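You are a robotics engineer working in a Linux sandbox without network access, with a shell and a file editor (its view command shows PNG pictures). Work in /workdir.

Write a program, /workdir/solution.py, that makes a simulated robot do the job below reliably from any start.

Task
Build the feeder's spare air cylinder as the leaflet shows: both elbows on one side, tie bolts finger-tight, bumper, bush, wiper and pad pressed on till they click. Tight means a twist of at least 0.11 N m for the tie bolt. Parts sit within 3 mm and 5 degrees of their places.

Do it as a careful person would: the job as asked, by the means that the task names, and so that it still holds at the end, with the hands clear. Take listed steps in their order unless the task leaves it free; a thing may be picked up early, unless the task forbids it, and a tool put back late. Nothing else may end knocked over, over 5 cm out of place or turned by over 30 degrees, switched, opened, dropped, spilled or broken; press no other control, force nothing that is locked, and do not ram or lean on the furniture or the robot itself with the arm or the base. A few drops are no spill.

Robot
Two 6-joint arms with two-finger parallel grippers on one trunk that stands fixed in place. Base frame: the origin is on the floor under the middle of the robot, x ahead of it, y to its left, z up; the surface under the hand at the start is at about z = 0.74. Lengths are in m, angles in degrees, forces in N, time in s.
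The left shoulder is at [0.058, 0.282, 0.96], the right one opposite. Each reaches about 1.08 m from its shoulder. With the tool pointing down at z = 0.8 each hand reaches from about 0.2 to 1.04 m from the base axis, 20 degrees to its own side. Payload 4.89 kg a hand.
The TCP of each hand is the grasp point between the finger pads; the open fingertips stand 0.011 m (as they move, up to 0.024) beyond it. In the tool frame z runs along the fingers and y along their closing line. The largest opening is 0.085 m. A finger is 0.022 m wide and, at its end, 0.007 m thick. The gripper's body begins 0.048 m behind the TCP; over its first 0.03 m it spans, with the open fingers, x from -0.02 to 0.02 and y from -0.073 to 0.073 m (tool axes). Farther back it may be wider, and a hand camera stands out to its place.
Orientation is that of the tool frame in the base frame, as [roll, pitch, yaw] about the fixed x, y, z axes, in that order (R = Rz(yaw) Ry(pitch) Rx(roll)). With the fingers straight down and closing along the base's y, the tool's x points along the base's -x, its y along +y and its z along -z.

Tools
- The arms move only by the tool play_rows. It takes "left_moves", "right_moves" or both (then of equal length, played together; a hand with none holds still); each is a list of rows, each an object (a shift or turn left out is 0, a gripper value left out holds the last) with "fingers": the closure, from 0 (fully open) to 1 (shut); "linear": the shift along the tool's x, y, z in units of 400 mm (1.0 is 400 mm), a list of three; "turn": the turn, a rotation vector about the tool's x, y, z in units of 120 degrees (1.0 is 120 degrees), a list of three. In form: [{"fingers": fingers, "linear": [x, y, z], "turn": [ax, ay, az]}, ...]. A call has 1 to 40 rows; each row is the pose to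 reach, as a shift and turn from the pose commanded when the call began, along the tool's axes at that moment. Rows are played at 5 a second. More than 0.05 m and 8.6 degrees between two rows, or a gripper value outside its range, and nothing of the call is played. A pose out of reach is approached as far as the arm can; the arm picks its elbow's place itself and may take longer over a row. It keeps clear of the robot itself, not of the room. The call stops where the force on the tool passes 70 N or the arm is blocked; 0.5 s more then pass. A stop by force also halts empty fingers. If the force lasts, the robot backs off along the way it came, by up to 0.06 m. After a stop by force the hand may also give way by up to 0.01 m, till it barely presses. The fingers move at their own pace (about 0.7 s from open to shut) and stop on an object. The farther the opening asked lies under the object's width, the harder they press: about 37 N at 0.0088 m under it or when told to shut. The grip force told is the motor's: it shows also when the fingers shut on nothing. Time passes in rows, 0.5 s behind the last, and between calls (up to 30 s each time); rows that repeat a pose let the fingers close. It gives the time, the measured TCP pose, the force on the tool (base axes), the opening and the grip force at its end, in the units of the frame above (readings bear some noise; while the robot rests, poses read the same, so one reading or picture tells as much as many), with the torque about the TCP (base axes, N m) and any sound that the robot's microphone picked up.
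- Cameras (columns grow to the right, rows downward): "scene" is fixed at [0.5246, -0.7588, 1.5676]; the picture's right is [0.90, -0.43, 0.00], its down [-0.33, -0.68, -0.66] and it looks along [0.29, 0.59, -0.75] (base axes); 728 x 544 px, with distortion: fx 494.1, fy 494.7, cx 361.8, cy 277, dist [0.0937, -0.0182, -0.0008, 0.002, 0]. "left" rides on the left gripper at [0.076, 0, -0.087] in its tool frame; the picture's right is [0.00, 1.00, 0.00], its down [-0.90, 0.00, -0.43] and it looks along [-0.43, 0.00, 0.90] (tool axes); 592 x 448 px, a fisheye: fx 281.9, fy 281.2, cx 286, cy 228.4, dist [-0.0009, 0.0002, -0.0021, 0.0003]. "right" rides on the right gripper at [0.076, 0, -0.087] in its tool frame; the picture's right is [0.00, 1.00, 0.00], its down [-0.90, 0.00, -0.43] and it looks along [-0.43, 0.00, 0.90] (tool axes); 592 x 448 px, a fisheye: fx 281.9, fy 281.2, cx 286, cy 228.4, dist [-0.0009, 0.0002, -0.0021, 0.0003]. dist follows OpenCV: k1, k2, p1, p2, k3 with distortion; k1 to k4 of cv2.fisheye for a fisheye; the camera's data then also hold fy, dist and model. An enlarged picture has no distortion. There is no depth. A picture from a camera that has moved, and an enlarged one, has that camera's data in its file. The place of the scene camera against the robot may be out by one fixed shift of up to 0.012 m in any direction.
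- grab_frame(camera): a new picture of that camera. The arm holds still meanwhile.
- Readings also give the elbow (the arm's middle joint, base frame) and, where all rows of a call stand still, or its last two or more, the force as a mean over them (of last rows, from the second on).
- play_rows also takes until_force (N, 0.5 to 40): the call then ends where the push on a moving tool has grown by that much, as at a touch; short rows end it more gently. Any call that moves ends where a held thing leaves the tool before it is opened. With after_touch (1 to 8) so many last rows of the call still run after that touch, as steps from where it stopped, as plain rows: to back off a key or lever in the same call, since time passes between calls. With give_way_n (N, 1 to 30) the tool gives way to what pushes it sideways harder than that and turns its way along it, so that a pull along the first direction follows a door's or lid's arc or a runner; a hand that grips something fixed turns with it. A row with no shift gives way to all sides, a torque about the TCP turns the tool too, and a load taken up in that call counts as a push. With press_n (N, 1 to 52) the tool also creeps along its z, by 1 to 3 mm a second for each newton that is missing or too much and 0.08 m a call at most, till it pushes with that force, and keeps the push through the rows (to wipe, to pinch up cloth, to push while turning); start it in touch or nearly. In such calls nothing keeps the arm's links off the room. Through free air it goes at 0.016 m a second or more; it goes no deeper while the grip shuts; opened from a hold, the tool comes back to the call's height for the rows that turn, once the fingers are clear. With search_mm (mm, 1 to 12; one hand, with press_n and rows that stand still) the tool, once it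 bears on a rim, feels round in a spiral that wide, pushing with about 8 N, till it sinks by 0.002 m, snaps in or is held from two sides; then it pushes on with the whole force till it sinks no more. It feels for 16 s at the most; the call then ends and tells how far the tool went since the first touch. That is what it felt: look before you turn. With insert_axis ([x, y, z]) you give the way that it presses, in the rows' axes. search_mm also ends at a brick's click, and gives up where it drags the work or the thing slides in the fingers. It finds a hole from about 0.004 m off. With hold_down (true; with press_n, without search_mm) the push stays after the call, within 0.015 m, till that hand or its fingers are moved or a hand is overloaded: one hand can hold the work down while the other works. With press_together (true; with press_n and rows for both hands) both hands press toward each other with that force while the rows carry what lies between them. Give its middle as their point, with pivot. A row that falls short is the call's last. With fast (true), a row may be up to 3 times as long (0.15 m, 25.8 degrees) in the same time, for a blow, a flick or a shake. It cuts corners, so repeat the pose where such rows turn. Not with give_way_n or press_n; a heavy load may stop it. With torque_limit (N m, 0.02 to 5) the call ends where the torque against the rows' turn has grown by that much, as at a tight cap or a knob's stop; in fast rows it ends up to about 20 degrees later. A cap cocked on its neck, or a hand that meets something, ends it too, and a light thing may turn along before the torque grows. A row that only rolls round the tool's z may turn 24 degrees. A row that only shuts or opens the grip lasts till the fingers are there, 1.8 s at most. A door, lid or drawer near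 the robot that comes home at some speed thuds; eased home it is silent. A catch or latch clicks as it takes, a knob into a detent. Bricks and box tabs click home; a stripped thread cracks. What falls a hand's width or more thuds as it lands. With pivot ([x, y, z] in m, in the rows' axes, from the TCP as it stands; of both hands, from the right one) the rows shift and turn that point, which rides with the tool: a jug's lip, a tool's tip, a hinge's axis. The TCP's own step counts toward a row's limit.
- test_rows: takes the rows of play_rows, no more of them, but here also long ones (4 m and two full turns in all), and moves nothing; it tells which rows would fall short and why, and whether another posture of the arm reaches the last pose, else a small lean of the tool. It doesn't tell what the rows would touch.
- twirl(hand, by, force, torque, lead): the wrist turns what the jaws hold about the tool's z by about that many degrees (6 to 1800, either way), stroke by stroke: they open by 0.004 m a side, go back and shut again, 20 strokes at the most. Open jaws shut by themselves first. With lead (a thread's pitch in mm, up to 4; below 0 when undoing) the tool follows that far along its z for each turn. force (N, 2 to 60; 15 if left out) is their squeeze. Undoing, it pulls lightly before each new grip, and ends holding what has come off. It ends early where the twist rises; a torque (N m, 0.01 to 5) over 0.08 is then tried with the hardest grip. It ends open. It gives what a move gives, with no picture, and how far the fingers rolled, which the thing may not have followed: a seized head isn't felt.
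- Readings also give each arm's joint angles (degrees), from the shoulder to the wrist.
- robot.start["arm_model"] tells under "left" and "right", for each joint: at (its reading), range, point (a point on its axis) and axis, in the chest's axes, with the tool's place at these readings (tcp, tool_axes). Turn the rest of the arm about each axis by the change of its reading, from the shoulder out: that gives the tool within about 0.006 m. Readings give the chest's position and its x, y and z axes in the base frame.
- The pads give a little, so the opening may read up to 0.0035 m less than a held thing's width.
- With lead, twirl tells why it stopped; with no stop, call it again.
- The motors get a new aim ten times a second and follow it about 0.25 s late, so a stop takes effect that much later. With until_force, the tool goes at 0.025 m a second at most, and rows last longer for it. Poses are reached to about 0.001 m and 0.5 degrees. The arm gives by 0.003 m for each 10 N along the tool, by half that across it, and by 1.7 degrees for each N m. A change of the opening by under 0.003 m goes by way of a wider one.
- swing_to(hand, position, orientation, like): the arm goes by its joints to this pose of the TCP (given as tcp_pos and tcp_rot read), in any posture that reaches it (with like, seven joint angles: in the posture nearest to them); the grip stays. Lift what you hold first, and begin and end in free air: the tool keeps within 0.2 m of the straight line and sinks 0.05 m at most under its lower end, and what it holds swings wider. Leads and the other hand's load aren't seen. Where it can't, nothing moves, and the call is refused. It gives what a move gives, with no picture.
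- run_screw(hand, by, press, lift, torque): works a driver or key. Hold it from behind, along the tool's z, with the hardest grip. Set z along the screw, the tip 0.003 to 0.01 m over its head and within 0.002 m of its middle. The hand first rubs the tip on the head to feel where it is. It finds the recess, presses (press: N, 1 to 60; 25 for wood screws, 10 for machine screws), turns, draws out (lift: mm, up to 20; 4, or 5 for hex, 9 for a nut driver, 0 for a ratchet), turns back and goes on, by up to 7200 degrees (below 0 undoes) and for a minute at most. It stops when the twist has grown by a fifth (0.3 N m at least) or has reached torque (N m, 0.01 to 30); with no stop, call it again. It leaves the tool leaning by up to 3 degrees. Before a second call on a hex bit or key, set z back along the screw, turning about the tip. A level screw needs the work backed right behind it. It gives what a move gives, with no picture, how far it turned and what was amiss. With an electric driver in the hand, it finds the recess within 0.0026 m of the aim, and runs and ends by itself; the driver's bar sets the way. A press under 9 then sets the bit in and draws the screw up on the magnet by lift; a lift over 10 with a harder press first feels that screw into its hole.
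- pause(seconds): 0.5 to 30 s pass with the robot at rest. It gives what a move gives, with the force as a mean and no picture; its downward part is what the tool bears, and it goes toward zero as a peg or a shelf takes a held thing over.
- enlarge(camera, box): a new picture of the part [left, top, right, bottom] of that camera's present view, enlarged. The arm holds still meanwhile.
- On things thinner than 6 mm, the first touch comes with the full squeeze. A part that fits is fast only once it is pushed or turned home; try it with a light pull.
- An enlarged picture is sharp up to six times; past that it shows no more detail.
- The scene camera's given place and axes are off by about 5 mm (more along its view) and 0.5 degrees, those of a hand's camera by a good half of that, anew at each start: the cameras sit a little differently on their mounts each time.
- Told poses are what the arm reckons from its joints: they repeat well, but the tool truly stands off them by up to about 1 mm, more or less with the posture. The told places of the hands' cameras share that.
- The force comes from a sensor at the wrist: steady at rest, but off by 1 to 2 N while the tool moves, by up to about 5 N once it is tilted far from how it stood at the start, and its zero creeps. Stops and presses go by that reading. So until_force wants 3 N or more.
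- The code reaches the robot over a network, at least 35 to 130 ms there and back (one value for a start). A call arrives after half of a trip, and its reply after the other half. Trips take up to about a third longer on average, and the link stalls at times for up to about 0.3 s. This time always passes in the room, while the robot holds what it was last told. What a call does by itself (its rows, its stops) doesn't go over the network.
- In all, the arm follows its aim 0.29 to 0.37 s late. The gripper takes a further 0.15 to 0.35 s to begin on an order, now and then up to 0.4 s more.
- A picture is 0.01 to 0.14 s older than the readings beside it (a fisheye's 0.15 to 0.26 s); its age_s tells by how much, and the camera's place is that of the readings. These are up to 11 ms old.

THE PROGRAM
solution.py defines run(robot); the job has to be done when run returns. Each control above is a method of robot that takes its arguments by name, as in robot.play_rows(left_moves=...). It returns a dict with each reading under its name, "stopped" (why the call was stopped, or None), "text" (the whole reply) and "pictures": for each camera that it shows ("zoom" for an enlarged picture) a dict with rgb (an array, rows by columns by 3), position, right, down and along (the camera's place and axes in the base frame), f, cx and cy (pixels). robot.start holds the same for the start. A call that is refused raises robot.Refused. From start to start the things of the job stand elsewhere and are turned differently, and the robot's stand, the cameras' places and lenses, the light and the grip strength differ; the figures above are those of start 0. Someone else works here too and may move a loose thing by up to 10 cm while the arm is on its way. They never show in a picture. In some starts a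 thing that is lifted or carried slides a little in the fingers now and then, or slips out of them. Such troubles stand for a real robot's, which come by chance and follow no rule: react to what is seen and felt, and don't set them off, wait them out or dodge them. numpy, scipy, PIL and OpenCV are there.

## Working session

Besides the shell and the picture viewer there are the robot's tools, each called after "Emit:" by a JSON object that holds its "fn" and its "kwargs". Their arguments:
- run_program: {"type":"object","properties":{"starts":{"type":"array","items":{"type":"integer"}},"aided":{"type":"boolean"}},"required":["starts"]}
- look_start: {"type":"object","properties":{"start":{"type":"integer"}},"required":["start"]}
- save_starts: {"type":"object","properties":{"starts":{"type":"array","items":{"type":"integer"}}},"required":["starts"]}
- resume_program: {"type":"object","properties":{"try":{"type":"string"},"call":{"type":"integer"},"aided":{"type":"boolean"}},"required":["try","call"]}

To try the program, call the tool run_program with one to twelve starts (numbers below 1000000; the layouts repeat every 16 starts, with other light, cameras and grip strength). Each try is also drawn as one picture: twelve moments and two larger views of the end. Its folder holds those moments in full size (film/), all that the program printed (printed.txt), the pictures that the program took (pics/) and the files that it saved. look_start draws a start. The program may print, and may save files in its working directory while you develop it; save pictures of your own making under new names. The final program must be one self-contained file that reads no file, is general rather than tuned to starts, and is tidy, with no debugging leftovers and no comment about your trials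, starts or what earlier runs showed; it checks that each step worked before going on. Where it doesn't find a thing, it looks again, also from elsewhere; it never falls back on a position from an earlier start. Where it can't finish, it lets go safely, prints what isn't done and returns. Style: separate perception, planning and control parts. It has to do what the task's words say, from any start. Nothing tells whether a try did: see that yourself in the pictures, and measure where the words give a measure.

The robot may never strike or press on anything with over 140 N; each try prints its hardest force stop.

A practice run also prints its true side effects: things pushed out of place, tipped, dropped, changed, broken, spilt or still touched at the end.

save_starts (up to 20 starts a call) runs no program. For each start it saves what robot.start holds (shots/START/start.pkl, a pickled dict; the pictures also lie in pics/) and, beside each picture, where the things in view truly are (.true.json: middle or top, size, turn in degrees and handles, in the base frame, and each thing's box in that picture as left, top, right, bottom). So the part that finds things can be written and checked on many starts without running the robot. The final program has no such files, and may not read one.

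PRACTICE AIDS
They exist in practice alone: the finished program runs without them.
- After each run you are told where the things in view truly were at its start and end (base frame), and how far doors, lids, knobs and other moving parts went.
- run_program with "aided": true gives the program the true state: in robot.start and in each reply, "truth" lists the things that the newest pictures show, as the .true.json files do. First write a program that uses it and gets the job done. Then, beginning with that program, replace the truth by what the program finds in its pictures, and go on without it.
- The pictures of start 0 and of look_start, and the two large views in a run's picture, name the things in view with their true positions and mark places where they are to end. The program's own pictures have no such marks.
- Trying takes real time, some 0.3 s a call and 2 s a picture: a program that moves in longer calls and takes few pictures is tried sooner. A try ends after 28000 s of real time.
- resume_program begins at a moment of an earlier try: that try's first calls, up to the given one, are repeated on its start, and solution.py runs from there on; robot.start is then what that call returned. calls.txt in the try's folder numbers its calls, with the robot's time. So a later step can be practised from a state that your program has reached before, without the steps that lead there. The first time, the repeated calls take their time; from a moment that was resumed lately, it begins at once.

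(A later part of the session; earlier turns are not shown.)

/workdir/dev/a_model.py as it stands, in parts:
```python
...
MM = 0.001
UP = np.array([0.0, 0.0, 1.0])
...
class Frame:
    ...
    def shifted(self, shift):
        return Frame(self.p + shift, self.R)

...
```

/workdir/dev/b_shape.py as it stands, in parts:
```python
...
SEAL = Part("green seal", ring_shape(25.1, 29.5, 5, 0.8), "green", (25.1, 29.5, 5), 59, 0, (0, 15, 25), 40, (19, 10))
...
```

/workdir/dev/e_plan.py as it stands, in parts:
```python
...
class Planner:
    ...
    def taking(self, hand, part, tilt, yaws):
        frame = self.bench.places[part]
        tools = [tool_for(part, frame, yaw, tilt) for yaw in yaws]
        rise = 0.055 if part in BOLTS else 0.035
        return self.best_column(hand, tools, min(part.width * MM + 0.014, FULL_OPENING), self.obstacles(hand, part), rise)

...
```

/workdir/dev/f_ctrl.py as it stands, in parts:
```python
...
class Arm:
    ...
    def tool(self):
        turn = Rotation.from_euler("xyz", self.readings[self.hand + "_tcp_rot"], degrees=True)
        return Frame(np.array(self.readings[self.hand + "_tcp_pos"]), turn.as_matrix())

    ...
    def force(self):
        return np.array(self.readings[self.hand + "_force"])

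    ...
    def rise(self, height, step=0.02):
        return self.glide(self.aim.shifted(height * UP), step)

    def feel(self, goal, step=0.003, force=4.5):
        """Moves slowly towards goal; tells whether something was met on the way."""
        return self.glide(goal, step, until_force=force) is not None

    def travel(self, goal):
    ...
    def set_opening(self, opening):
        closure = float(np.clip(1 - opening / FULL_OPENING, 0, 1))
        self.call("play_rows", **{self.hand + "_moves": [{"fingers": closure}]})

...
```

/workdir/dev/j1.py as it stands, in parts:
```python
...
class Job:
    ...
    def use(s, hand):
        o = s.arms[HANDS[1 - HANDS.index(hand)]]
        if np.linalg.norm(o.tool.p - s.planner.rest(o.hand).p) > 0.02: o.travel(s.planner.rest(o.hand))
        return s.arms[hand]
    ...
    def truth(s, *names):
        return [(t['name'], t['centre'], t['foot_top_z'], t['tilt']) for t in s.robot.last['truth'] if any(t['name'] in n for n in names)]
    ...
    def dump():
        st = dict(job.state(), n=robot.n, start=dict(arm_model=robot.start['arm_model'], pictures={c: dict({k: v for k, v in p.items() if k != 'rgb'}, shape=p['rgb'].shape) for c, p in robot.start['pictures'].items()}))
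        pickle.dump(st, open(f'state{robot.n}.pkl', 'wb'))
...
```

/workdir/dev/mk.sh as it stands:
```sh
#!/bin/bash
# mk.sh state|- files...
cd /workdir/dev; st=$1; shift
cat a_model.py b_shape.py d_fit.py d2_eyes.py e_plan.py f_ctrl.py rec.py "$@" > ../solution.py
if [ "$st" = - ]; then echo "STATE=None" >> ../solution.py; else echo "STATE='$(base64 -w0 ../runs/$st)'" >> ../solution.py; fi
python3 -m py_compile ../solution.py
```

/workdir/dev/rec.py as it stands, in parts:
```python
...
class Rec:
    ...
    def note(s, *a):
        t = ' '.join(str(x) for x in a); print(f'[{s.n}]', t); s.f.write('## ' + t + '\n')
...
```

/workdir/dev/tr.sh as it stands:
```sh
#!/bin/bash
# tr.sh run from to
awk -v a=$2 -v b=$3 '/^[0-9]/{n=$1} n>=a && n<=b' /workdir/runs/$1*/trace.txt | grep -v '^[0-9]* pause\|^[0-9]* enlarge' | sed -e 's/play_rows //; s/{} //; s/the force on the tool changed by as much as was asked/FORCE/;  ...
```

Emit:
{"fn": "run_program", "kwargs": {"starts": [11,0], "aided": true}}

```text
start 11: the program ran to its end; ended at 27 s after 16 calls; force stops 0; side effects: none; picture: runs/012_start11/film.png
truly, at the start (base frame, m): green seal middle [0.635, 0.371, 0.76], turned -94.0 degrees; black cushion middle [0.488, -0.026, 0.746], turned -112.0 degrees; piston rod middle [0.748, -0.037, 0.833], turned -94.0 degrees; brown sensing ring middle [0.629, 0.291, 0.762], turned -94.0 degrees; white stop tube middle [0.513, 0.293, 0.751], turned -148.0 degrees; barrel middle [0.505, -0.117, 0.795], turned -73.0 degrees; front cap middle [0.689, -0.415, 0.761], turned 16.0 degrees; orange bumper middle [0.623, 0.221, 0.762], turned -94.0 degrees; flanged bush middle [0.603, -0.228, 0.754], turned 31.0 degrees; blue wiper middle [0.619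, 0.161, 0.762], turned -94.0 degrees; red pusher pad middle [0.45, -0.281, 0.751], turned 6.0 degrees; tie bolt middle [0.712, -0.192, 0.831], turned -56.0 degrees; tie bolt middle [0.737, -0.23, 0.831], turned -56.0 degrees; tie bolt middle [0.762, -0.267, 0.831], turned -56.0 degrees; tie bolt middle [0.787, -0.304, 0.831], turned -56.0 degrees; peg board middle [0.627, 0.271, 0.751], turned -94.0 degrees
truly, at the end (base frame, m): green seal middle [0.638, 0.37, 0.761], turned -101.0 degrees; black cushion middle [0.488, -0.026, 0.746], turned -112.0 degrees; piston rod middle [0.748, -0.037, 0.833], turned -94.0 degrees; brown sensing ring middle [0.631, 0.296, 0.762], turned -94.0 degrees; white stop tube middle [0.513, 0.293, 0.751], turned -148.0 degrees; barrel middle [0.505, -0.117, 0.795], turned -73.0 degrees; front cap middle [0.689, -0.415, 0.761], turned 16.0 degrees; orange bumper middle [0.625, 0.226, 0.762], turned -91.0 degrees; flanged bush middle [0.603, -0.228, 0.754], turned 31.0 degrees; blue wiper middle [0.622, 0.166, 0.763], turned -97.0 degrees; red pusher pad middle [0.45, -0.281, 0.751], turned 6.0 degrees; tie bolt middle [0.712, -0.192, 0.831], turned -56.0 degrees; tie bolt middle [0.737, -0.23, 0.831], turned -56.0 degrees; tie bolt middle [0.762, -0.267, 0.831], turned -56.0 degrees; tie bolt middle [0.787, -0.304, 0.831], turned -56.0 degrees; peg board middle [0.631, 0.277, 0.751], turned -95.0 degrees
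[9] 45 1 0 0.003 None 0.058 30.3 0.761 ([0.634, 0.372, 0.763], [0.759, 0.768], 4)
[11] 45 1 0 0 None 0.058 30.3 0.761 ([0.634, 0.372, 0.763], [0.759, 0.768], 4)
[13] 45 1 0 0.004 None 0.0272 29.5 0.7672 ([0.638, 0.371, 0.765], [0.761, 0.768], 2)

start 0: the program ran to its end; ended at 49 s after 34 calls; force stops 0; side effects: none; picture: runs/012_start0/film.png
truly, at the start (base frame, m): green seal middle [0.752, 0.35, 0.76], turned -84.0 degrees; black cushion middle [0.728, -0.164, 0.746], turned -51.0 degrees; piston rod middle [0.866, 0.105, 0.833], turned -145.0 degrees; brown sensing ring middle [0.76, 0.27, 0.762], turned -84.0 degrees; white stop tube middle [0.706, 0.064, 0.751], turned -139.0 degrees; barrel middle [0.92, -0.18, 0.795], turned 167.0 degrees; front cap middle [0.76, -0.509, 0.761], turned 7.0 degrees; orange bumper middle [0.767, 0.201, 0.762], turned -84.0 degrees; flanged bush middle [0.953, -0.372, 0.754], turned -175.0 degrees; blue wiper middle [0.773, 0.141, 0.762], turned -84.0 degrees; red pusher pad middle [0.573, -0.178, 0.751], turned -144.0 degrees; tie bolt middle [0.797, -0.264, 0.831], turned -109.0 degrees; tie bolt middle [0.782, -0.306, 0.831], turned -109.0 degrees; tie bolt middle [0.767, -0.349, 0.831], turned -109.0 degrees; tie bolt middle [0.753, -0.391, 0.831], turned -109.0 degrees; bolt holder middle [0.774, -0.325, 0.765], turned -109.0 degrees
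truly, at the end (base frame, m): green seal middle [0.754, 0.35, 0.762], turned -89.0 degrees; black cushion middle [0.728, -0.164, 0.746], turned -51.0 degrees; piston rod middle [0.866, 0.105, 0.833], turned -145.0 degrees; brown sensing ring middle [0.761, 0.273, 0.762], turned -84.0 degrees; white stop tube middle [0.706, 0.064, 0.751], turned -139.0 degrees; barrel middle [0.92, -0.18, 0.795], turned 167.0 degrees; front cap middle [0.76, -0.509, 0.761], turned 7.0 degrees; orange bumper middle [0.768, 0.201, 0.762], turned -84.0 degrees; flanged bush middle [0.953, -0.372, 0.754], turned -175.0 degrees; blue wiper middle [0.773, 0.142, 0.762], turned -84.0 degrees; red pusher pad middle [0.573, -0.178, 0.751], turned -144.0 degrees; tie bolt middle [0.797, -0.264, 0.831], turned -109.0 degrees; tie bolt middle [0.782, -0.306, 0.831], turned -109.0 degrees; tie bolt middle [0.767, -0.349, 0.831], turned -109.0 degrees; tie bolt middle [0.753, -0.391, 0.831], turned -109.0 degrees; peg board middle [0.763, 0.253, 0.751], turned -84.0 degrees
[9] 45 1 0 0.003 None 0.046 36.4 0.7628 ([0.753, 0.35, 0.764], [0.762, 0.767], 0)
[18] 0 4 0.054 0.003 None 0.0553 3.1 0.7609 ([0.753, 0.35, 0.761], [0.758, 0.765], 2)
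[20] 0 4 0.054 0 None 0.0553 3.1 0.7609 ([0.753, 0.35, 0.762], [0.758, 0.766], 2)
[22] 0 4 0.054 0.004 None 0.0549 2.1 0.7646 ([0.753, 0.35, 0.763], [0.759, 0.766], 1)
[31] 0 4 0 0.003 SLIP 0.0488 34.4 0.7637 ([0.754, 0.35, 0.763], [0.759, 0.768], 3)
```

```bash
cd /workdir; dev/tr.sh 012_start11 5 200 200 | grep -v grab;  dev/tr.sh 012_start0 5 200 200 | grep -v grab; python3 - <<'EOF'
import pickle,cv2,numpy as np
ims=[]
for r in ('012_start11','012_start0'):
    for l in pickle.load(open(f'/workdir/runs/{r}/log.pkl','rb')):
        if l['cam']=='left':
            i=cv2.imdecode(l['jpg'],1)[...,::-1][170:400,170:400][::-1,::-1]; i=cv2.resize(i,(450,450),interpolation=cv2.INTER_CUBIC); cv2.putText(i,r[4:]+' '+str(l['n']),(3,16),0,0.55,(0,255,255),1); ims.append(i)
while len(ims)%4: ims.append(ims[0]*0)
cv2.imwrite('/workdir/pics/m.png',np.vstack([np.hstack(ims[i:i+4]) for i in range(0,len(ims),4)]))
EOF
```

```text
5 l n=12 t=8.8 [0.6288, 0.3728, 0.8095] [179.9, 44.8, 164.9] F[-1.6, -1.0, -0.9] T[0.14, -0.2, 0.13] o=0.0732 g=0.0 
6 {'uf': 4.5} l n=7 t=11.0 [0.6291, 0.373, 0.778] [180.0, 44.9, 165.0] F[-1.3, -1.0, -0.7] T[0.17, -0.16, 0.13] o=0.0732 g=0.0 
7 l n=1 t=13.2 [0.6291, 0.373, 0.778] [180.0, 44.9, 165.0] F[-1.1, -0.9, -0.7] T[0.16, -0.14, 0.11] o=0.0588 g=30.0 
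8 l n=1 t=15.5 [0.6292, 0.3729, 0.781] [-179.9, 45.0, 165.2] F[-1.0, -1.1, -1.4] T[0.13, -0.19, 0.13] o=0.058 g=30.3 
## 45 1 0 0.003 None 0.058 30.3 0.761 ([0.634, 0.372, 0.763], [0.759, 0.768], 4)
## 45 1 0 0 None 0.058 30.3 0.761 ([0.634, 0.372, 0.763], [0.759, 0.768], 4)
12 l n=2 t=23.2 [0.6296, 0.373, 0.7872] [179.9, 45.0, 164.8] F[-1.6, -0.7, 3.5] T[0.19, -0.29, 0.11] o=0.0272 g=29.5 
## 45 1 0 0.004 None 0.0272 29.5 0.7672 ([0.638, 0.371, 0.765], [0.761, 0.768], 2)
14 l n=1 t=25.4 [0.6295, 0.373, 0.7873] [179.9, 45.0, 164.8] F[-1.4, -1.3, -1.2] T[0.17, -0.22, 0.14] o=0.0728 g=0.0 
15 l n=3 t=26.8 [0.6295, 0.3729, 0.8248] [179.9, 45.0, 164.8] F[-1.3, -1.0, -1.7] T[0.12, -0.25, 0.11] o=0.0728 g=0.0 
5 l n=14 t=9.5 [0.7458, 0.3501, 0.8092] [179.7, 44.9, 179.7] F[-2.2, 1.8, 3.3] T[-0.14, 0.13, -0.14] o=0.0732 g=0.0 
6 {'uf': 4.5} l n=7 t=11.7 [0.7457, 0.3499, 0.7781] [179.7, 45.0, 179.7] F[-2.3, 2.4, 3.0] T[-0.18, 0.1, -0.2] o=0.0732 g=0.0 
7 l n=1 t=13.9 [0.7457, 0.35, 0.7778] [179.7, 45.0, 179.7] F[-2.1, 2.3, 3.4] T[-0.19, 0.13, -0.19] o=0.0588 g=36.6 
8 l n=1 t=15.6 [0.7461, 0.3505, 0.7826] [179.9, 45.2, 179.9] F[-2.9, 2.3, 7.6] T[-0.2, 0.15, -0.09] o=0.046 g=36.4 
## 45 1 0 0.003 None 0.046 36.4 0.7628 ([0.753, 0.35, 0.764], [0.762, 0.767], 0)
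10 l n=1 t=17.8 [0.746, 0.3504, 0.7827] [179.9, 45.2, 179.9] F[-2.1, 2.0, 3.2] T[-0.14, 0.15, -0.16] o=0.0728 g=0.2 
11 l n=3 t=19.1 [0.7457, 0.3503, 0.821] [179.9, 45.2, 179.9] F[-2.5, 1.8, 2.7] T[-0.13, 0.03, -0.15] o=0.0728 g=0.0 
13 l n=1 t=20.5 [0.7458, 0.3503, 0.821] [179.9, 45.2, 179.9] F[-2.3, 1.9, 2.4] T[-0.13, 0.01, -0.16] o=0.0728 g=0.0 
14 l n=8 t=22.9 [0.752, 0.3493, 0.8069] [-179.7, -0.1, -180.0] F[0.0, 0.3, 0.2] T[-0.03, -0.01, -0.01] o=0.0728 g=0.1 
15 {'uf': 4.5} l n=7 t=25.1 [0.7527, 0.3502, 0.7735] [-179.7, -0.1, -180.0] F[0.2, 0.2, 0.5] T[-0.05, 0.02, -0.01] o=0.0728 g=0.0 
16 l n=1 t=26.4 [0.7526, 0.3502, 0.7735] [-179.7, -0.1, -180.0] F[0.1, 0.5, 0.7] T[-0.08, 0.03, -0.01] o=0.0584 g=14.0 
17 l n=1 t=27.4 [0.7524, 0.35, 0.7764] [-179.7, -0.1, -180.0] F[0.0, 0.1, 0.2] T[0.0, -0.01, -0.04] o=0.0553 g=3.1 
## 0 4 0.054 0.003 None 0.0553 3.1 0.7609 ([0.753, 0.35, 0.761], [0.758, 0.765], 2)
## 0 4 0.054 0 None 0.0553 3.1 0.7609 ([0.753, 0.35, 0.762], [0.758, 0.766], 2)
21 l n=2 t=34.5 [0.7524, 0.3502, 0.7801] [-179.7, -0.1, -180.0] F[-0.1, 0.1, -0.2] T[-0.01, 0.01, -0.02] o=0.0549 g=2.1 
## 0 4 0.054 0.004 None 0.0549 2.1 0.7646 ([0.753, 0.35, 0.763], [0.759, 0.766], 1)
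23 l n=1 t=36.0 [0.7524, 0.3502, 0.7802] [-179.7, -0.1, -180.0] F[0.2, 0.2, -0.1] T[-0.03, 0.04, 0.0] o=0.0732 g=0.0 
24 l n=3 t=37.4 [0.7521, 0.3503, 0.8203] [-179.7, 0.0, -180.0] F[0.1, 0.0, 0.1] T[0.01, 0.01, -0.02] o=0.0732 g=0.1 
26 l n=1 t=38.6 [0.7521, 0.3503, 0.8201] [-179.7, -0.1, -180.0] F[0.3, 0.0, 0.0] T[0.01, 0.05, -0.02] o=0.0732 g=0.1 
27 l n=2 t=39.8 [0.752, 0.35, 0.807] [179.8, 0.1, -180.0] F[0.0, 0.1, 0.9] T[-0.02, -0.01, -0.01] o=0.0732 g=0.1 
28 {'uf': 4.5} l n=7 t=41.9 [0.7525, 0.35, 0.7738] [179.8, 0.1, -180.0] F[-0.5, 0.1, 0.3] T[-0.03, -0.08, -0.02] o=0.0732 g=0.0 
29 l n=1 t=43.9 [0.7525, 0.35, 0.7738] [179.8, 0.1, -180.0] F[-0.3, 0.1, 0.8] T[-0.02, -0.05, -0.01] o=0.0584 g=36.6 
30 l n=1 t=45.9 [0.7524, 0.3502, 0.7795] [179.8, 0.3, -180.0] F[0.4, -0.4, -0.6] T[0.19, 0.05, -0.02] o=0.0488 g=34.4 stopped in row 1: the held thing left the tool (sync)
## 0 4 0 0.003 SLIP 0.0488 34.4 0.7637 ([0.754, 0.35, 0.763], [0.759, 0.768], 3)
32 l n=1 t=47.2 [0.7525, 0.3507, 0.7792] [179.9, 0.0, -179.9] F[0.0, 0.2, -0.1] T[-0.03, 0.0, -0.05] o=0.0736 g=0.1 
33 l n=3 t=48.6 [0.7522, 0.3506, 0.8186] [179.9, 0.0, -179.9] F[0.1, 0.0, -0.4] T[-0.01, 0.0, -0.05] o=0.0736 g=0.0 
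```

View /workdir/pics/m.png

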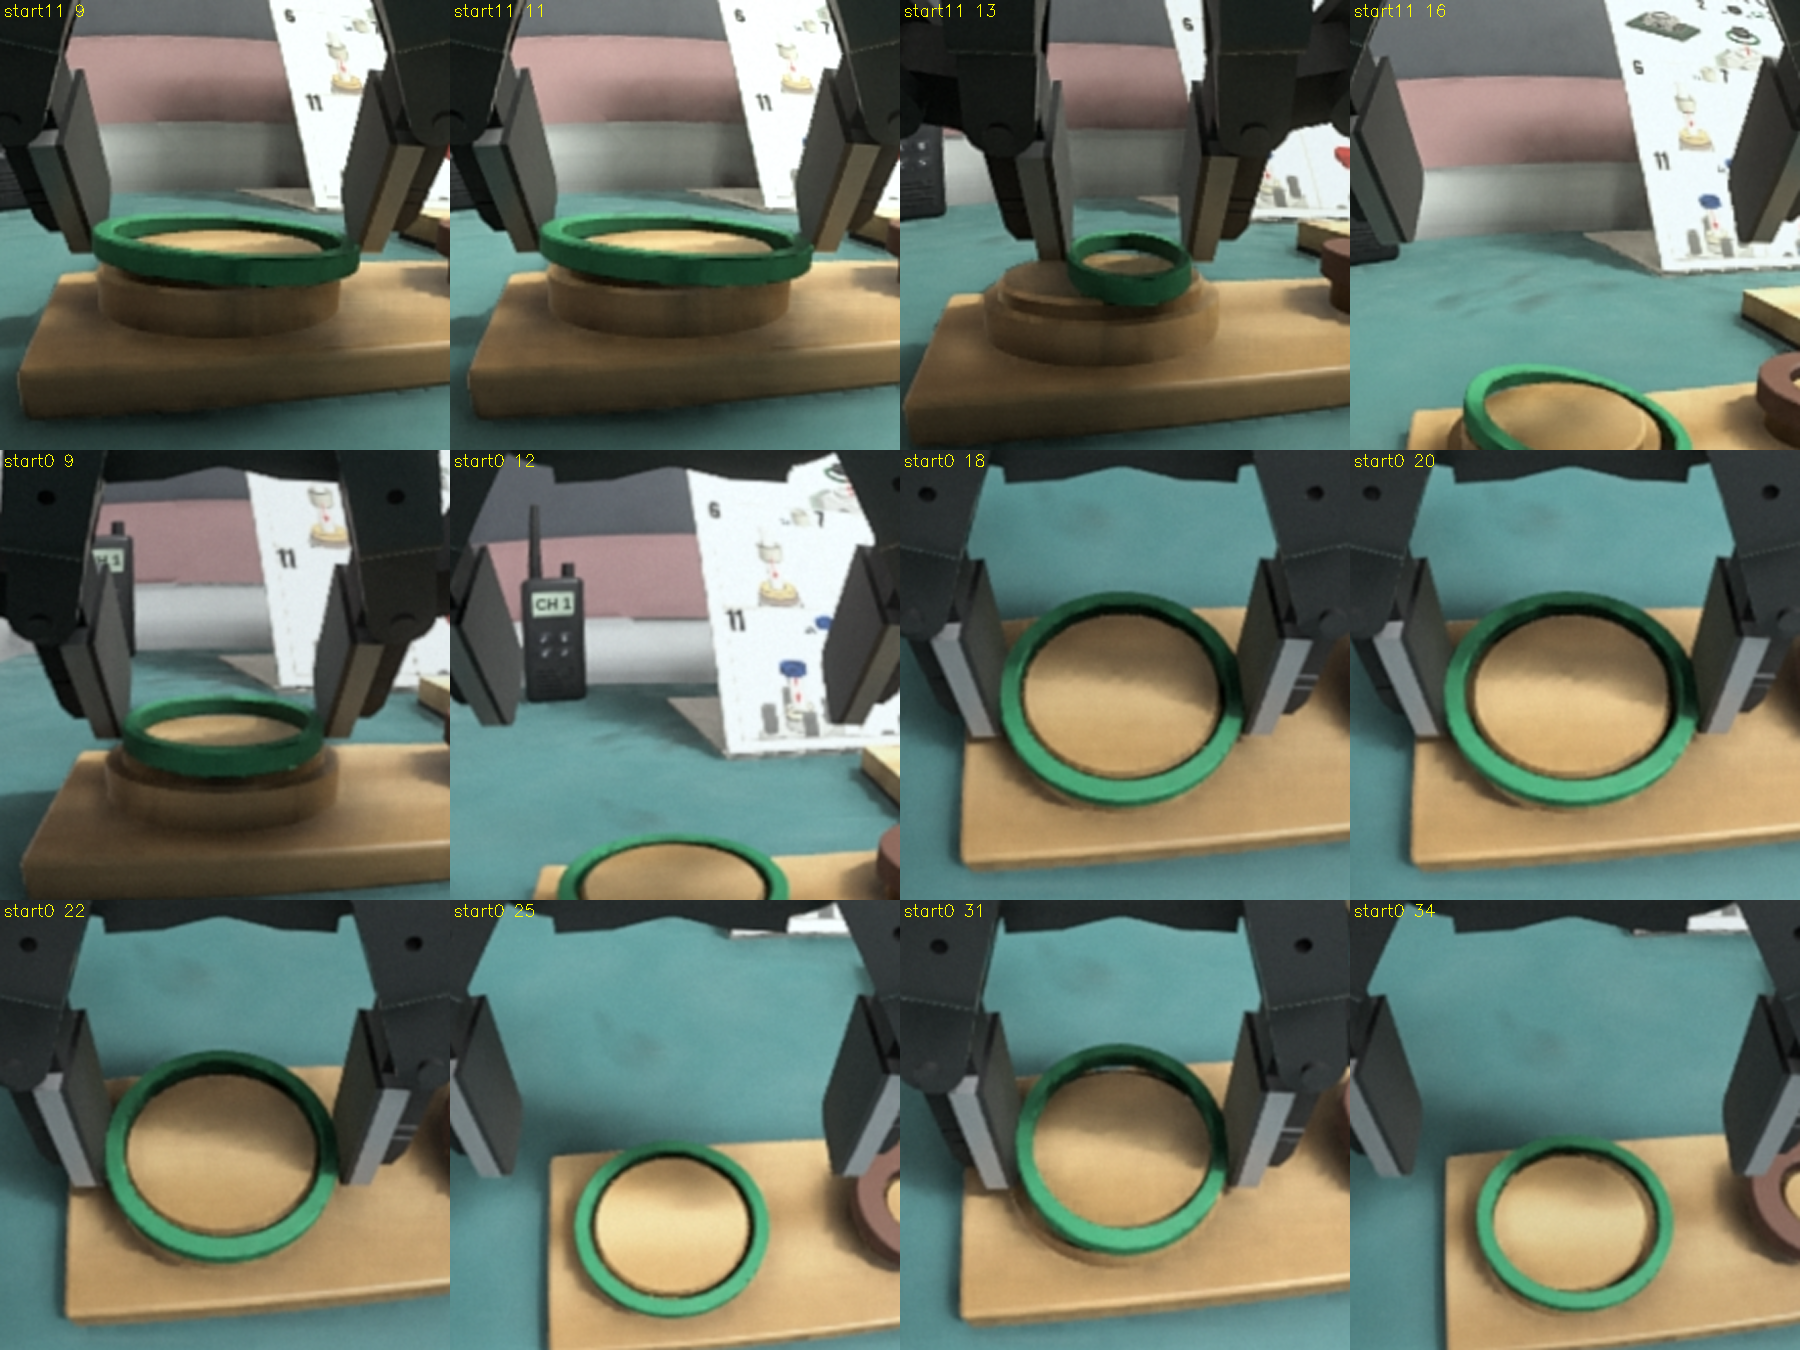

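```bash
cd /workdir/dev; cat > m2.py <<'EOF'
CALIB = False
def main(job, dump):
    arm = job.use('left'); note = job.robot.note; b = job.bench; part = SEAL; b.wall = 0.7
    for tilt, deep, op in ((0, 4, 0.055), (0, 4, 0.054), (0, 4, 0.0525), (0, 4, 0.050), (0, 4, 0.046)):
        take = job.planner.taking('left', part, tilt, job.planner.YAWS)
        arm.set_opening(take.opening)
        arm.travel(take.tool.shifted(0.03*UP))
        g = take.tool.shifted(-deep*MM*UP)
        arm.feel(g, 0.005); arm.set_opening(op); z=arm.tool.p[2]
        for h in (0.04, 0):
            if h: r = arm.rise(h, 0.021)
            else: job.robot.pause(seconds=5)
            job.robot.grab_frame(camera='left')
            note(tilt, deep, op, h, r and 'SLIP', arm.opening, arm.readings['left_finger_force'], round(arm.tool.p[2]-z+0.758,4), job.truth(part.name)[0][1:])
        zs = job.truth(part.name)[0][2][0]
        if zs > 0.77: arm.feel(arm.aim.shifted((0.763-zs)*UP), 0.005)
        arm.set_opening(take.opening)
        arm.rise(0.04)
        job.robot.grab_frame(camera='left')
        if job.truth(part.name)[0][3] > 1: break
EOF
./mk.sh - j1.py m2.py
```

```text
(no output)
```

Emit:
{"fn": "run_program", "kwargs": {"starts": [11,0], "aided": true}}

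```text
start 11: the program ran to its end; ended at 73 s after 47 calls; force stops 0; side effects: none; picture: runs/013_start11/film.png
truly, at the start (base frame, m): green seal middle [0.635, 0.371, 0.76], turned -94.0 degrees; black cushion middle [0.488, -0.026, 0.746], turned -112.0 degrees; piston rod middle [0.748, -0.037, 0.833], turned -94.0 degrees; brown sensing ring middle [0.629, 0.291, 0.762], turned -94.0 degrees; white stop tube middle [0.513, 0.293, 0.751], turned -148.0 degrees; barrel middle [0.505, -0.117, 0.795], turned -73.0 degrees; front cap middle [0.689, -0.415, 0.761], turned 16.0 degrees; orange bumper middle [0.623, 0.221, 0.762], turned -94.0 degrees; flanged bush middle [0.603, -0.228, 0.754], turned 31.0 degrees; blue wiper middle [0.619, 0.161, 0.762], turned -94.0 degrees; red pusher pad middle [0.45, -0.281, 0.751], turned 6.0 degrees; tie bolt middle [0.712, -0.192, 0.831], turned -56.0 degrees; tie bolt middle [0.737, -0.23, 0.831], turned -56.0 degrees; tie bolt middle [0.762, -0.267, 0.831], turned -56.0 degrees; tie bolt middle [0.787, -0.304, 0.831], turned -56.0 degrees; peg board middle [0.627, 0.271, 0.751], turned -94.0 degrees
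truly, at the end (base frame, m): green seal middle [0.635, 0.373, 0.761], turned -98.0 degrees; black cushion middle [0.488, -0.026, 0.746], turned -112.0 degrees; piston rod middle [0.748, -0.037, 0.833], turned -94.0 degrees; brown sensing ring middle [0.629, 0.289, 0.762], turned -94.0 degrees; white stop tube middle [0.513, 0.293, 0.751], turned -148.0 degrees; barrel middle [0.505, -0.117, 0.795], turned -73.0 degrees; front cap middle [0.689, -0.415, 0.761], turned 16.0 degrees; orange bumper middle [0.624, 0.22, 0.762], turned -95.0 degrees; flanged bush middle [0.603, -0.228, 0.754], turned 31.0 degrees; blue wiper middle [0.619, 0.161, 0.762], turned -94.0 degrees; red pusher pad middle [0.45, -0.281, 0.751], turned 6.0 degrees; tie bolt middle [0.712, -0.192, 0.831], turned -56.0 degrees; tie bolt middle [0.737, -0.23, 0.831], turned -56.0 degrees; tie bolt middle [0.762, -0.267, 0.831], turned -56.0 degrees; tie bolt middle [0.787, -0.304, 0.831], turned -56.0 degrees; peg board middle [0.629, 0.27, 0.751], turned -95.0 degrees
[9] 0 4 0.055 0.04 SLIP 0.0544 0.1 0.779 ([0.635, 0.37, 0.76], [0.758, 0.763], 0)
[11] 0 4 0.055 0 SLIP 0.0544 0.1 0.779 ([0.635, 0.37, 0.76], [0.758, 0.763], 0)
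[20] 0 4 0.054 0.04 SLIP 0.0532 0.1 0.7967 ([0.635, 0.371, 0.76], [0.758, 0.763], 0)
[22] 0 4 0.054 0 SLIP 0.0532 0.1 0.7967 ([0.635, 0.371, 0.76], [0.758, 0.763], 0)
[31] 0 4 0.0525 0.04 SLIP 0.0556 0.0 0.7982 ([0.635, 0.371, 0.76], [0.758, 0.763], 0)
[33] 0 4 0.0525 0 SLIP 0.0556 0.0 0.7982 ([0.635, 0.371, 0.76], [0.758, 0.763], 0)
[42] 0 4 0.05 0.04 SLIP 0.0504 0.0 0.7917 ([0.635, 0.372, 0.762], [0.754, 0.769], 7)
[44] 0 4 0.05 0 SLIP 0.0504 0.0 0.7917 ([0.635, 0.373, 0.761], [0.754, 0.769], 7)

start 0: the program ran to its end; ended at 87 s after 58 calls; force stops 0; side effects: none; picture: runs/013_start0/film.png
truly, at the start (base frame, m): green seal middle [0.752, 0.35, 0.76], turned -84.0 degrees; black cushion middle [0.728, -0.164, 0.746], turned -51.0 degrees; piston rod middle [0.866, 0.105, 0.833], turned -145.0 degrees; brown sensing ring middle [0.76, 0.27, 0.762], turned -84.0 degrees; white stop tube middle [0.706, 0.064, 0.751], turned -139.0 degrees; barrel middle [0.92, -0.18, 0.795], turned 167.0 degrees; front cap middle [0.76, -0.509, 0.761], turned 7.0 degrees; orange bumper middle [0.767, 0.201, 0.762], turned -84.0 degrees; flanged bush middle [0.953, -0.372, 0.754], turned -175.0 degrees; blue wiper middle [0.773, 0.141, 0.762], turned -84.0 degrees; red pusher pad middle [0.573, -0.178, 0.751], turned -144.0 degrees; tie bolt middle [0.797, -0.264, 0.831], turned -109.0 degrees; tie bolt middle [0.782, -0.306, 0.831], turned -109.0 degrees; tie bolt middle [0.767, -0.349, 0.831], turned -109.0 degrees; tie bolt middle [0.753, -0.391, 0.831], turned -109.0 degrees; bolt holder middle [0.774, -0.325, 0.765], turned -109.0 degrees
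truly, at the end (base frame, m): green seal middle [0.751, 0.352, 0.761], turned -90.0 degrees; black cushion middle [0.728, -0.164, 0.746], turned -51.0 degrees; piston rod middle [0.866, 0.105, 0.833], turned -145.0 degrees; brown sensing ring middle [0.762, 0.269, 0.762], turned -82.0 degrees; white stop tube middle [0.706, 0.064, 0.751], turned -139.0 degrees; barrel middle [0.92, -0.18, 0.795], turned 167.0 degrees; front cap middle [0.76, -0.509, 0.761], turned 7.0 degrees; orange bumper middle [0.77, 0.201, 0.762], turned -82.0 degrees; flanged bush middle [0.953, -0.372, 0.754], turned -175.0 degrees; blue wiper middle [0.777, 0.141, 0.762], turned -83.0 degrees; red pusher pad middle [0.573, -0.178, 0.751], turned -144.0 degrees; tie bolt middle [0.797, -0.264, 0.831], turned -109.0 degrees; tie bolt middle [0.782, -0.306, 0.831], turned -109.0 degrees; tie bolt middle [0.767, -0.349, 0.831], turned -109.0 degrees; tie bolt middle [0.753, -0.391, 0.831], turned -109.0 degrees; peg board middle [0.764, 0.249, 0.751], turned -83.0 degrees
[9] 0 4 0.055 0.04 SLIP 0.0553 0.1 0.7808 ([0.752, 0.35, 0.76], [0.758, 0.763], 0)
[11] 0 4 0.055 0 SLIP 0.0553 0.1 0.7808 ([0.752, 0.35, 0.76], [0.758, 0.763], 0)
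[20] 0 4 0.054 0.04 SLIP 0.0543 0.0 0.7814 ([0.751, 0.35, 0.76], [0.758, 0.763], 0)
[22] 0 4 0.054 0 SLIP 0.0543 0.0 0.7814 ([0.751, 0.35, 0.76], [0.758, 0.763], 0)
[31] 0 4 0.0525 0.04 SLIP 0.0524 0.0 0.7761 ([0.753, 0.349, 0.762], [0.757, 0.766], 3)
[33] 0 4 0.0525 0 SLIP 0.0524 0.0 0.7761 ([0.753, 0.35, 0.76], [0.758, 0.763], 0)
[42] 0 4 0.05 0.04 None 0.0536 12.8 0.7982 ([0.752, 0.35, 0.801], [0.798, 0.803], 0)
[44] 0 4 0.05 0 None 0.0536 12.8 0.7982 ([0.752, 0.35, 0.76], [0.758, 0.763], 0)
[53] 0 4 0.046 0.04 SLIP 0.046 0.0 0.7898 ([0.751, 0.352, 0.762], [0.755, 0.768], 8)
[55] 0 4 0.046 0 SLIP 0.046 0.0 0.7898 ([0.751, 0.352, 0.761], [0.755, 0.768], 8)
```

```bash
cd /workdir; grep -v '^##\|grab' runs/013_start0/trace.txt | sed -n '5,60p' | sed -e 's/play_rows //; s/{} //' | cut -c1-230 | grep -v 'o=0.07' ; python3 - <<'EOF'
import pickle,cv2,numpy as np
ims=[]
for r in ('013_start0',):
    for l in pickle.load(open(f'/workdir/runs/{r}/log.pkl','rb')):
        if l['cam']=='left' and l['n'] in (42,44):
            print(l['readings']['left_opening'],l['readings']['left_finger_force'],[t for t in l['truth'] if 'seal' in t['name']])
            i=cv2.imdecode(l['jpg'],1)[...,::-1][170:400,170:400][::-1,::-1]; i=cv2.resize(i,(600,600),interpolation=cv2.INTER_CUBIC); cv2.putText(i,r[4:]+' '+str(l['n']),(3,16),0,0.55,(0,255,255),1); ims.append(i)
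cv2.imwrite('/workdir/pics/m.png',np.hstack(ims))
EOF
```

```text
7 l n=1 t=13.0 [0.7519, 0.3499, 0.7731] [180.0, 0.1, 180.0] F[0.0, 0.2, 0.7] T[-0.04, -0.01, -0.01] o=0.0588 g=9.6 
8 l n=2 t=14.2 [0.7523, 0.3504, 0.7959] [180.0, 0.0, 180.0] F[0.2, 0.4, 0.1] T[-0.06, -0.01, -0.03] o=0.0553 g=0.1 stopped in row 2 (left hand): the held thing left the tool; the commanded pose is now the measured one
10 pause {'seconds': 5} 
18 l n=1 t=29.0 [0.7519, 0.3497, 0.7732] [180.0, 0.0, 180.0] F[0.3, 0.2, 0.5] T[-0.01, 0.02, -0.04] o=0.0584 g=12.6 
19 l n=2 t=30.2 [0.7521, 0.35, 0.7966] [-179.9, 0.0, 180.0] F[0.3, 0.6, -0.4] T[-0.07, 0.01, -0.02] o=0.0543 g=0.0 stopped in row 2 (left hand): the held thing left the tool; the commanded pose is now the measured one
21 pause {'seconds': 5} 
29 l n=1 t=44.8 [0.7522, 0.3496, 0.7736] [180.0, 0.0, 180.0] F[-0.1, 0.0, 0.5] T[0.02, -0.01, -0.02] o=0.0584 g=18.5 
30 l n=2 t=46.1 [0.7523, 0.35, 0.7917] [180.0, 0.0, 180.0] F[-0.4, 0.0, 0.3] T[0.02, -0.07, -0.02] o=0.0524 g=0.0 stopped in row 2 (left hand): the held thing left the tool; the commanded pose is now the measured one
32 pause {'seconds': 5} 
40 l n=1 t=60.6 [0.7518, 0.3497, 0.7726] [180.0, 0.0, 180.0] F[0.2, 0.3, 0.8] T[-0.05, 0.02, 0.0] o=0.0576 g=25.5 
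41 l n=2 t=61.8 [0.7513, 0.3498, 0.8128] [179.7, 0.0, 180.0] F[0.0, 0.0, -2.3] T[0.17, 0.01, -0.02] o=0.0536 g=12.8 
43 pause {'seconds': 5} 
51 l n=1 t=76.5 [0.7525, 0.3495, 0.7733] [-180.0, 0.1, 180.0] F[0.1, 0.5, 0.3] T[-0.02, -0.01, -0.02] o=0.0576 g=36.7 
52 l n=2 t=77.8 [0.7521, 0.3497, 0.8051] [-179.9, 0.0, 180.0] F[0.4, 0.3, 0.1] T[-0.05, 0.07, -0.03] o=0.046 g=0.0 stopped in row 2 (left hand): the held thing left the tool; the commanded pose is now the measured one
54 pause {'seconds': 5} 
0.0536 12.8 [{'name': 'green seal', 'centre': [0.752, 0.35, 0.801], 'size': [0.058, 0.058, 0.005], 'yaw': -90.0, 'tilt': 0, 'foot_top_z': [0.798, 0.803]}]
0.0501 0.1 [{'name': 'green seal', 'centre': [0.752, 0.35, 0.76], 'size': [0.058, 0.058, 0.005], 'yaw': -90.0, 'tilt': 0, 'foot_top_z': [0.758, 0.763]}]
```

View /workdir/pics/m.png

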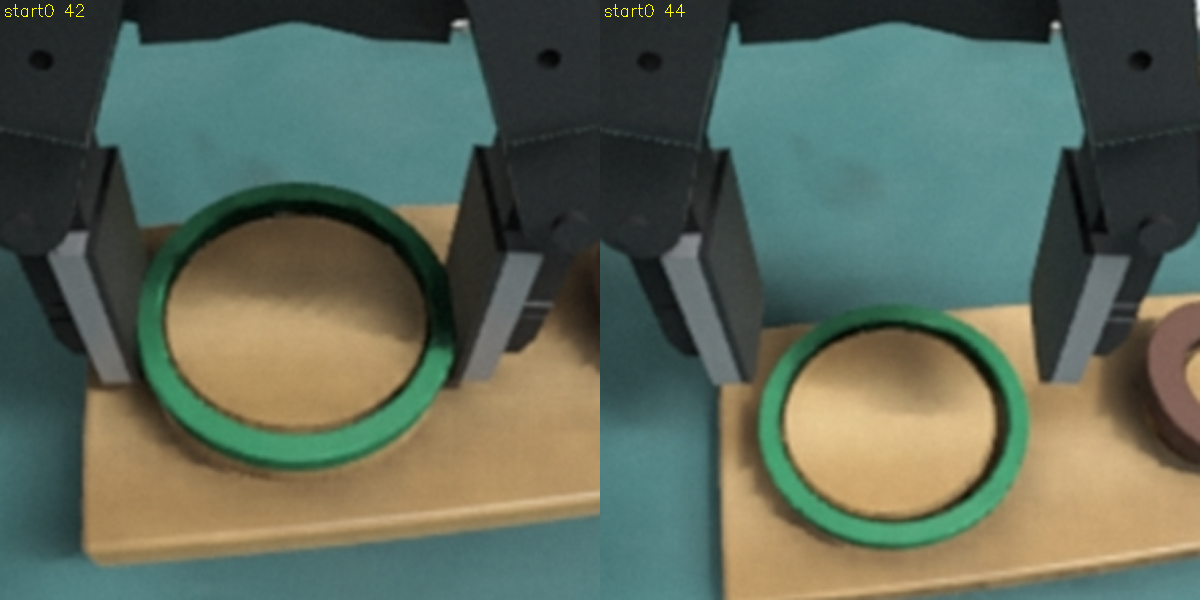

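```bash
cd /workdir/dev; cat > m2.py <<'EOF'
CALIB = False
def main(job, dump):
    arm = job.use('left'); note = job.robot.note; b = job.bench; part = SEAL; b.wall = 0.7
    for tilt, deep, op in ((45, 3, 0.04 if b.places[SEAL].p[0] < 0.7 else 0.0), ):
        take = job.planner.taking('left', part, tilt, job.planner.YAWS)
        arm.set_opening(take.opening)
        arm.travel(take.tool.shifted(0.03*UP))
        g = take.tool.shifted(-deep*MM*UP)
        arm.feel(g, 0.005); dump(); arm.set_opening(op); z=arm.tool.p[2]
        for h in (0.001, 0.001, 0.001, 0.001, 0.001, 0.001, 0.002, 0.002, 0.003, 0.003, 0.01):
            r = arm.rise(h, 0.021)
            job.robot.grab_frame(camera='left')
            note(tilt, deep, op, h, r and 'SLIP', arm.opening, arm.readings['left_finger_force'], arm.force[2], round(arm.tool.p[2]-z+0.758,4), job.truth(part.name)[0][1:])
EOF
./mk.sh - j1.py m2.py; cat > crop.py <<'EOF'
import pickle,cv2,numpy as np,sys,glob
ims=[]; w=int(sys.argv[1])
for r in sys.argv[2:]:
    for l in pickle.load(open(f'/workdir/runs/{r}/log.pkl','rb')):
        if l['cam']!='scene' and l.get('model')=='fisheye':
            i=cv2.imdecode(l['jpg'],1)[...,::-1][170:400,170:400][::-1,::-1]; i=cv2.resize(i,(w,w),interpolation=cv2.INTER_CUBIC); cv2.putText(i,r[4:]+' '+str(l['n']),(3,16),0,0.55,(0,255,255),1); ims.append(i)
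c=min(len(ims),1800//w)
while len(ims)%c: ims.append(ims[0]*0)
cv2.imwrite('/workdir/pics/m.png',np.vstack([np.hstack(ims[i:i+c]) for i in range(0,len(ims),c)]))
EOF
```

```text
(no output)
```

Emit:
{"fn": "run_program", "kwargs": {"starts": [11,0], "aided": true}}

```text
start 11: the program ran to its end; ended at 24 s after 29 calls; force stops 0; side effects: rm board is still touched; picture: runs/014_start11/film.png
truly, at the start (base frame, m): green seal middle [0.635, 0.371, 0.76], turned -94.0 degrees; black cushion middle [0.488, -0.026, 0.746], turned -112.0 degrees; piston rod middle [0.748, -0.037, 0.833], turned -94.0 degrees; brown sensing ring middle [0.629, 0.291, 0.762], turned -94.0 degrees; white stop tube middle [0.513, 0.293, 0.751], turned -148.0 degrees; barrel middle [0.505, -0.117, 0.795], turned -73.0 degrees; front cap middle [0.689, -0.415, 0.761], turned 16.0 degrees; orange bumper middle [0.623, 0.221, 0.762], turned -94.0 degrees; flanged bush middle [0.603, -0.228, 0.754], turned 31.0 degrees; blue wiper middle [0.619, 0.161, 0.762], turned -94.0 degrees; red pusher pad middle [0.45, -0.281, 0.751], turned 6.0 degrees; tie bolt middle [0.712, -0.192, 0.831], turned -56.0 degrees; tie bolt middle [0.737, -0.23, 0.831], turned -56.0 degrees; tie bolt middle [0.762, -0.267, 0.831], turned -56.0 degrees; tie bolt middle [0.787, -0.304, 0.831], turned -56.0 degrees; peg board middle [0.627, 0.271, 0.751], turned -94.0 degrees
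truly, at the end (base frame, m): green seal middle [0.639, 0.372, 0.784], turned -104.0 degrees; black cushion middle [0.488, -0.026, 0.746], turned -112.0 degrees; piston rod middle [0.748, -0.037, 0.833], turned -94.0 degrees; brown sensing ring middle [0.63, 0.293, 0.781], turned -95.0 degrees; white stop tube middle [0.513, 0.293, 0.751], turned -148.0 degrees; barrel middle [0.505, -0.117, 0.795], turned -73.0 degrees; front cap middle [0.689, -0.415, 0.761], turned 16.0 degrees; orange bumper middle [0.626, 0.221, 0.781], turned -94.0 degrees; flanged bush middle [0.603, -0.228, 0.754], turned 31.0 degrees; blue wiper middle [0.622, 0.162, 0.78], turned -94.0 degrees; red pusher pad middle [0.45, -0.281, 0.751], turned 6.0 degrees; tie bolt middle [0.712, -0.192, 0.831], turned -56.0 degrees; tie bolt middle [0.737, -0.23, 0.831], turned -56.0 degrees; tie bolt middle [0.762, -0.267, 0.831], turned -56.0 degrees; tie bolt middle [0.787, -0.304, 0.831], turned -56.0 degrees; peg board middle [0.63, 0.272, 0.77], turned -94.0 degrees
[9] 45 3 0.04 0.001 None 0.0592 29.5 -1.0 0.7591 ([0.635, 0.372, 0.763], [0.758, 0.768], 3)
[11] 45 3 0.04 0.001 None 0.0536 29.7 -1.1 0.76 ([0.636, 0.371, 0.763], [0.759, 0.767], 2)
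[13] 45 3 0.04 0.001 None 0.0536 30.2 -1.2 0.761 ([0.637, 0.371, 0.763], [0.759, 0.767], 3)
[15] 45 3 0.04 0.001 None 0.0516 30.1 -2.2 0.7617 ([0.638, 0.371, 0.763], [0.759, 0.768], 3)
[17] 45 3 0.04 0.001 SLIP 0.0488 24.1 0.9 0.7624 ([0.638, 0.371, 0.764], [0.759, 0.768], 4)
[19] 45 3 0.04 0.001 None 0.046 16.3 -0.1 0.7639 ([0.639, 0.371, 0.764], [0.762, 0.767], 0)
[21] 45 3 0.04 0.002 None 0.046 24.2 -2.8 0.7655 ([0.639, 0.371, 0.766], [0.763, 0.769], 0)
[23] 45 3 0.04 0.002 None 0.046 24.4 -3.4 0.7669 ([0.639, 0.371, 0.768], [0.765, 0.771], 1)
[25] 45 3 0.04 0.003 None 0.046 24.8 -3.5 0.7696 ([0.639, 0.371, 0.77], [0.767, 0.773], 1)
[27] 45 3 0.04 0.003 None 0.046 24.6 -3.6 0.7732 ([0.639, 0.372, 0.774], [0.771, 0.777], 1)
[29] 45 3 0.04 0.01 None 0.046 24.2 -3.6 0.7835 ([0.639, 0.372, 0.784], [0.781, 0.787], 0)

start 0: the program ran to its end; ended at 28 s after 29 calls; force stops 0; side effects: none; picture: runs/014_start0/film.png
truly, at the start (base frame, m): green seal middle [0.752, 0.35, 0.76], turned -84.0 degrees; black cushion middle [0.728, -0.164, 0.746], turned -51.0 degrees; piston rod middle [0.866, 0.105, 0.833], turned -145.0 degrees; brown sensing ring middle [0.76, 0.27, 0.762], turned -84.0 degrees; white stop tube middle [0.706, 0.064, 0.751], turned -139.0 degrees; barrel middle [0.92, -0.18, 0.795], turned 167.0 degrees; front cap middle [0.76, -0.509, 0.761], turned 7.0 degrees; orange bumper middle [0.767, 0.201, 0.762], turned -84.0 degrees; flanged bush middle [0.953, -0.372, 0.754], turned -175.0 degrees; blue wiper middle [0.773, 0.141, 0.762], turned -84.0 degrees; red pusher pad middle [0.573, -0.178, 0.751], turned -144.0 degrees; tie bolt middle [0.797, -0.264, 0.831], turned -109.0 degrees; tie bolt middle [0.782,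 -0.306, 0.831], turned -109.0 degrees; tie bolt middle [0.767, -0.349, 0.831], turned -109.0 degrees; tie bolt middle [0.753, -0.391, 0.831], turned -109.0 degrees; bolt holder middle [0.774, -0.325, 0.765], turned -109.0 degrees
truly, at the end (base frame, m): green seal middle [0.753, 0.351, 0.761], turned -87.0 degrees; black cushion middle [0.728, -0.164, 0.746], turned -51.0 degrees; piston rod middle [0.866, 0.105, 0.833], turned -145.0 degrees; brown sensing ring middle [0.76, 0.271, 0.762], turned -85.0 degrees; white stop tube middle [0.706, 0.064, 0.751], turned -139.0 degrees; barrel middle [0.92, -0.18, 0.795], turned 167.0 degrees; front cap middle [0.76, -0.509, 0.761], turned 7.0 degrees; orange bumper middle [0.766, 0.202, 0.762], turned -84.0 degrees; flanged bush middle [0.953, -0.372, 0.754], turned -175.0 degrees; blue wiper middle [0.772, 0.142, 0.762], turned -84.0 degrees; red pusher pad middle [0.573, -0.178, 0.751], turned -144.0 degrees; tie bolt middle [0.797, -0.264, 0.831], turned -109.0 degrees; tie bolt middle [0.782, -0.306, 0.831], turned -109.0 degrees; tie bolt middle [0.767, -0.349, 0.831], turned -109.0 degrees; tie bolt middle [0.753, -0.391, 0.831], turned -109.0 degrees; peg board middle [0.761, 0.251, 0.751], turned -84.0 degrees
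[9] 45 3 0.0 0.001 None 0.0588 36.3 3.2 0.7592 ([0.752, 0.35, 0.762], [0.759, 0.765], 0)
[11] 45 3 0.0 0.001 None 0.054 35.3 2.8 0.76 ([0.752, 0.35, 0.762], [0.759, 0.765], 0)
[13] 45 3 0.0 0.001 None 0.0536 35.7 1.8 0.7605 ([0.752, 0.35, 0.763], [0.76, 0.766], 1)
[15] 45 3 0.0 0.001 None 0.0536 35.9 1.2 0.7617 ([0.753, 0.35, 0.764], [0.761, 0.767], 0)
[17] 45 3 0.0 0.001 None 0.0532 36.3 0.7 0.7622 ([0.753, 0.35, 0.764], [0.762, 0.767], 0)
[19] 45 3 0.0 0.001 None 0.0536 35.8 1.0 0.7638 ([0.753, 0.35, 0.766], [0.763, 0.769], 0)
[21] 45 3 0.0 0.002 None 0.0536 35.6 0.9 0.7656 ([0.753, 0.35, 0.768], [0.765, 0.77], 0)
[23] 45 3 0.0 0.002 None 0.0536 35.3 1.2 0.7674 ([0.753, 0.35, 0.77], [0.767, 0.772], 0)
[25] 45 3 0.0 0.003 None 0.054 35.6 0.5 0.7707 ([0.752, 0.35, 0.773], [0.77, 0.776], 1)
[27] 45 3 0.0 0.003 SLIP 0.0 15.7 3.2 0.7752 ([0.753, 0.351, 0.762], [0.757, 0.767], 5)
[29] 45 3 0.0 0.01 None 0.0 29.9 2.9 0.7853 ([0.753, 0.351, 0.761], [0.756, 0.767], 6)
```

```bash
cd /workdir; python3 dev/crop.py 225 014_start11 014_start0
```

```text
(no output)
```

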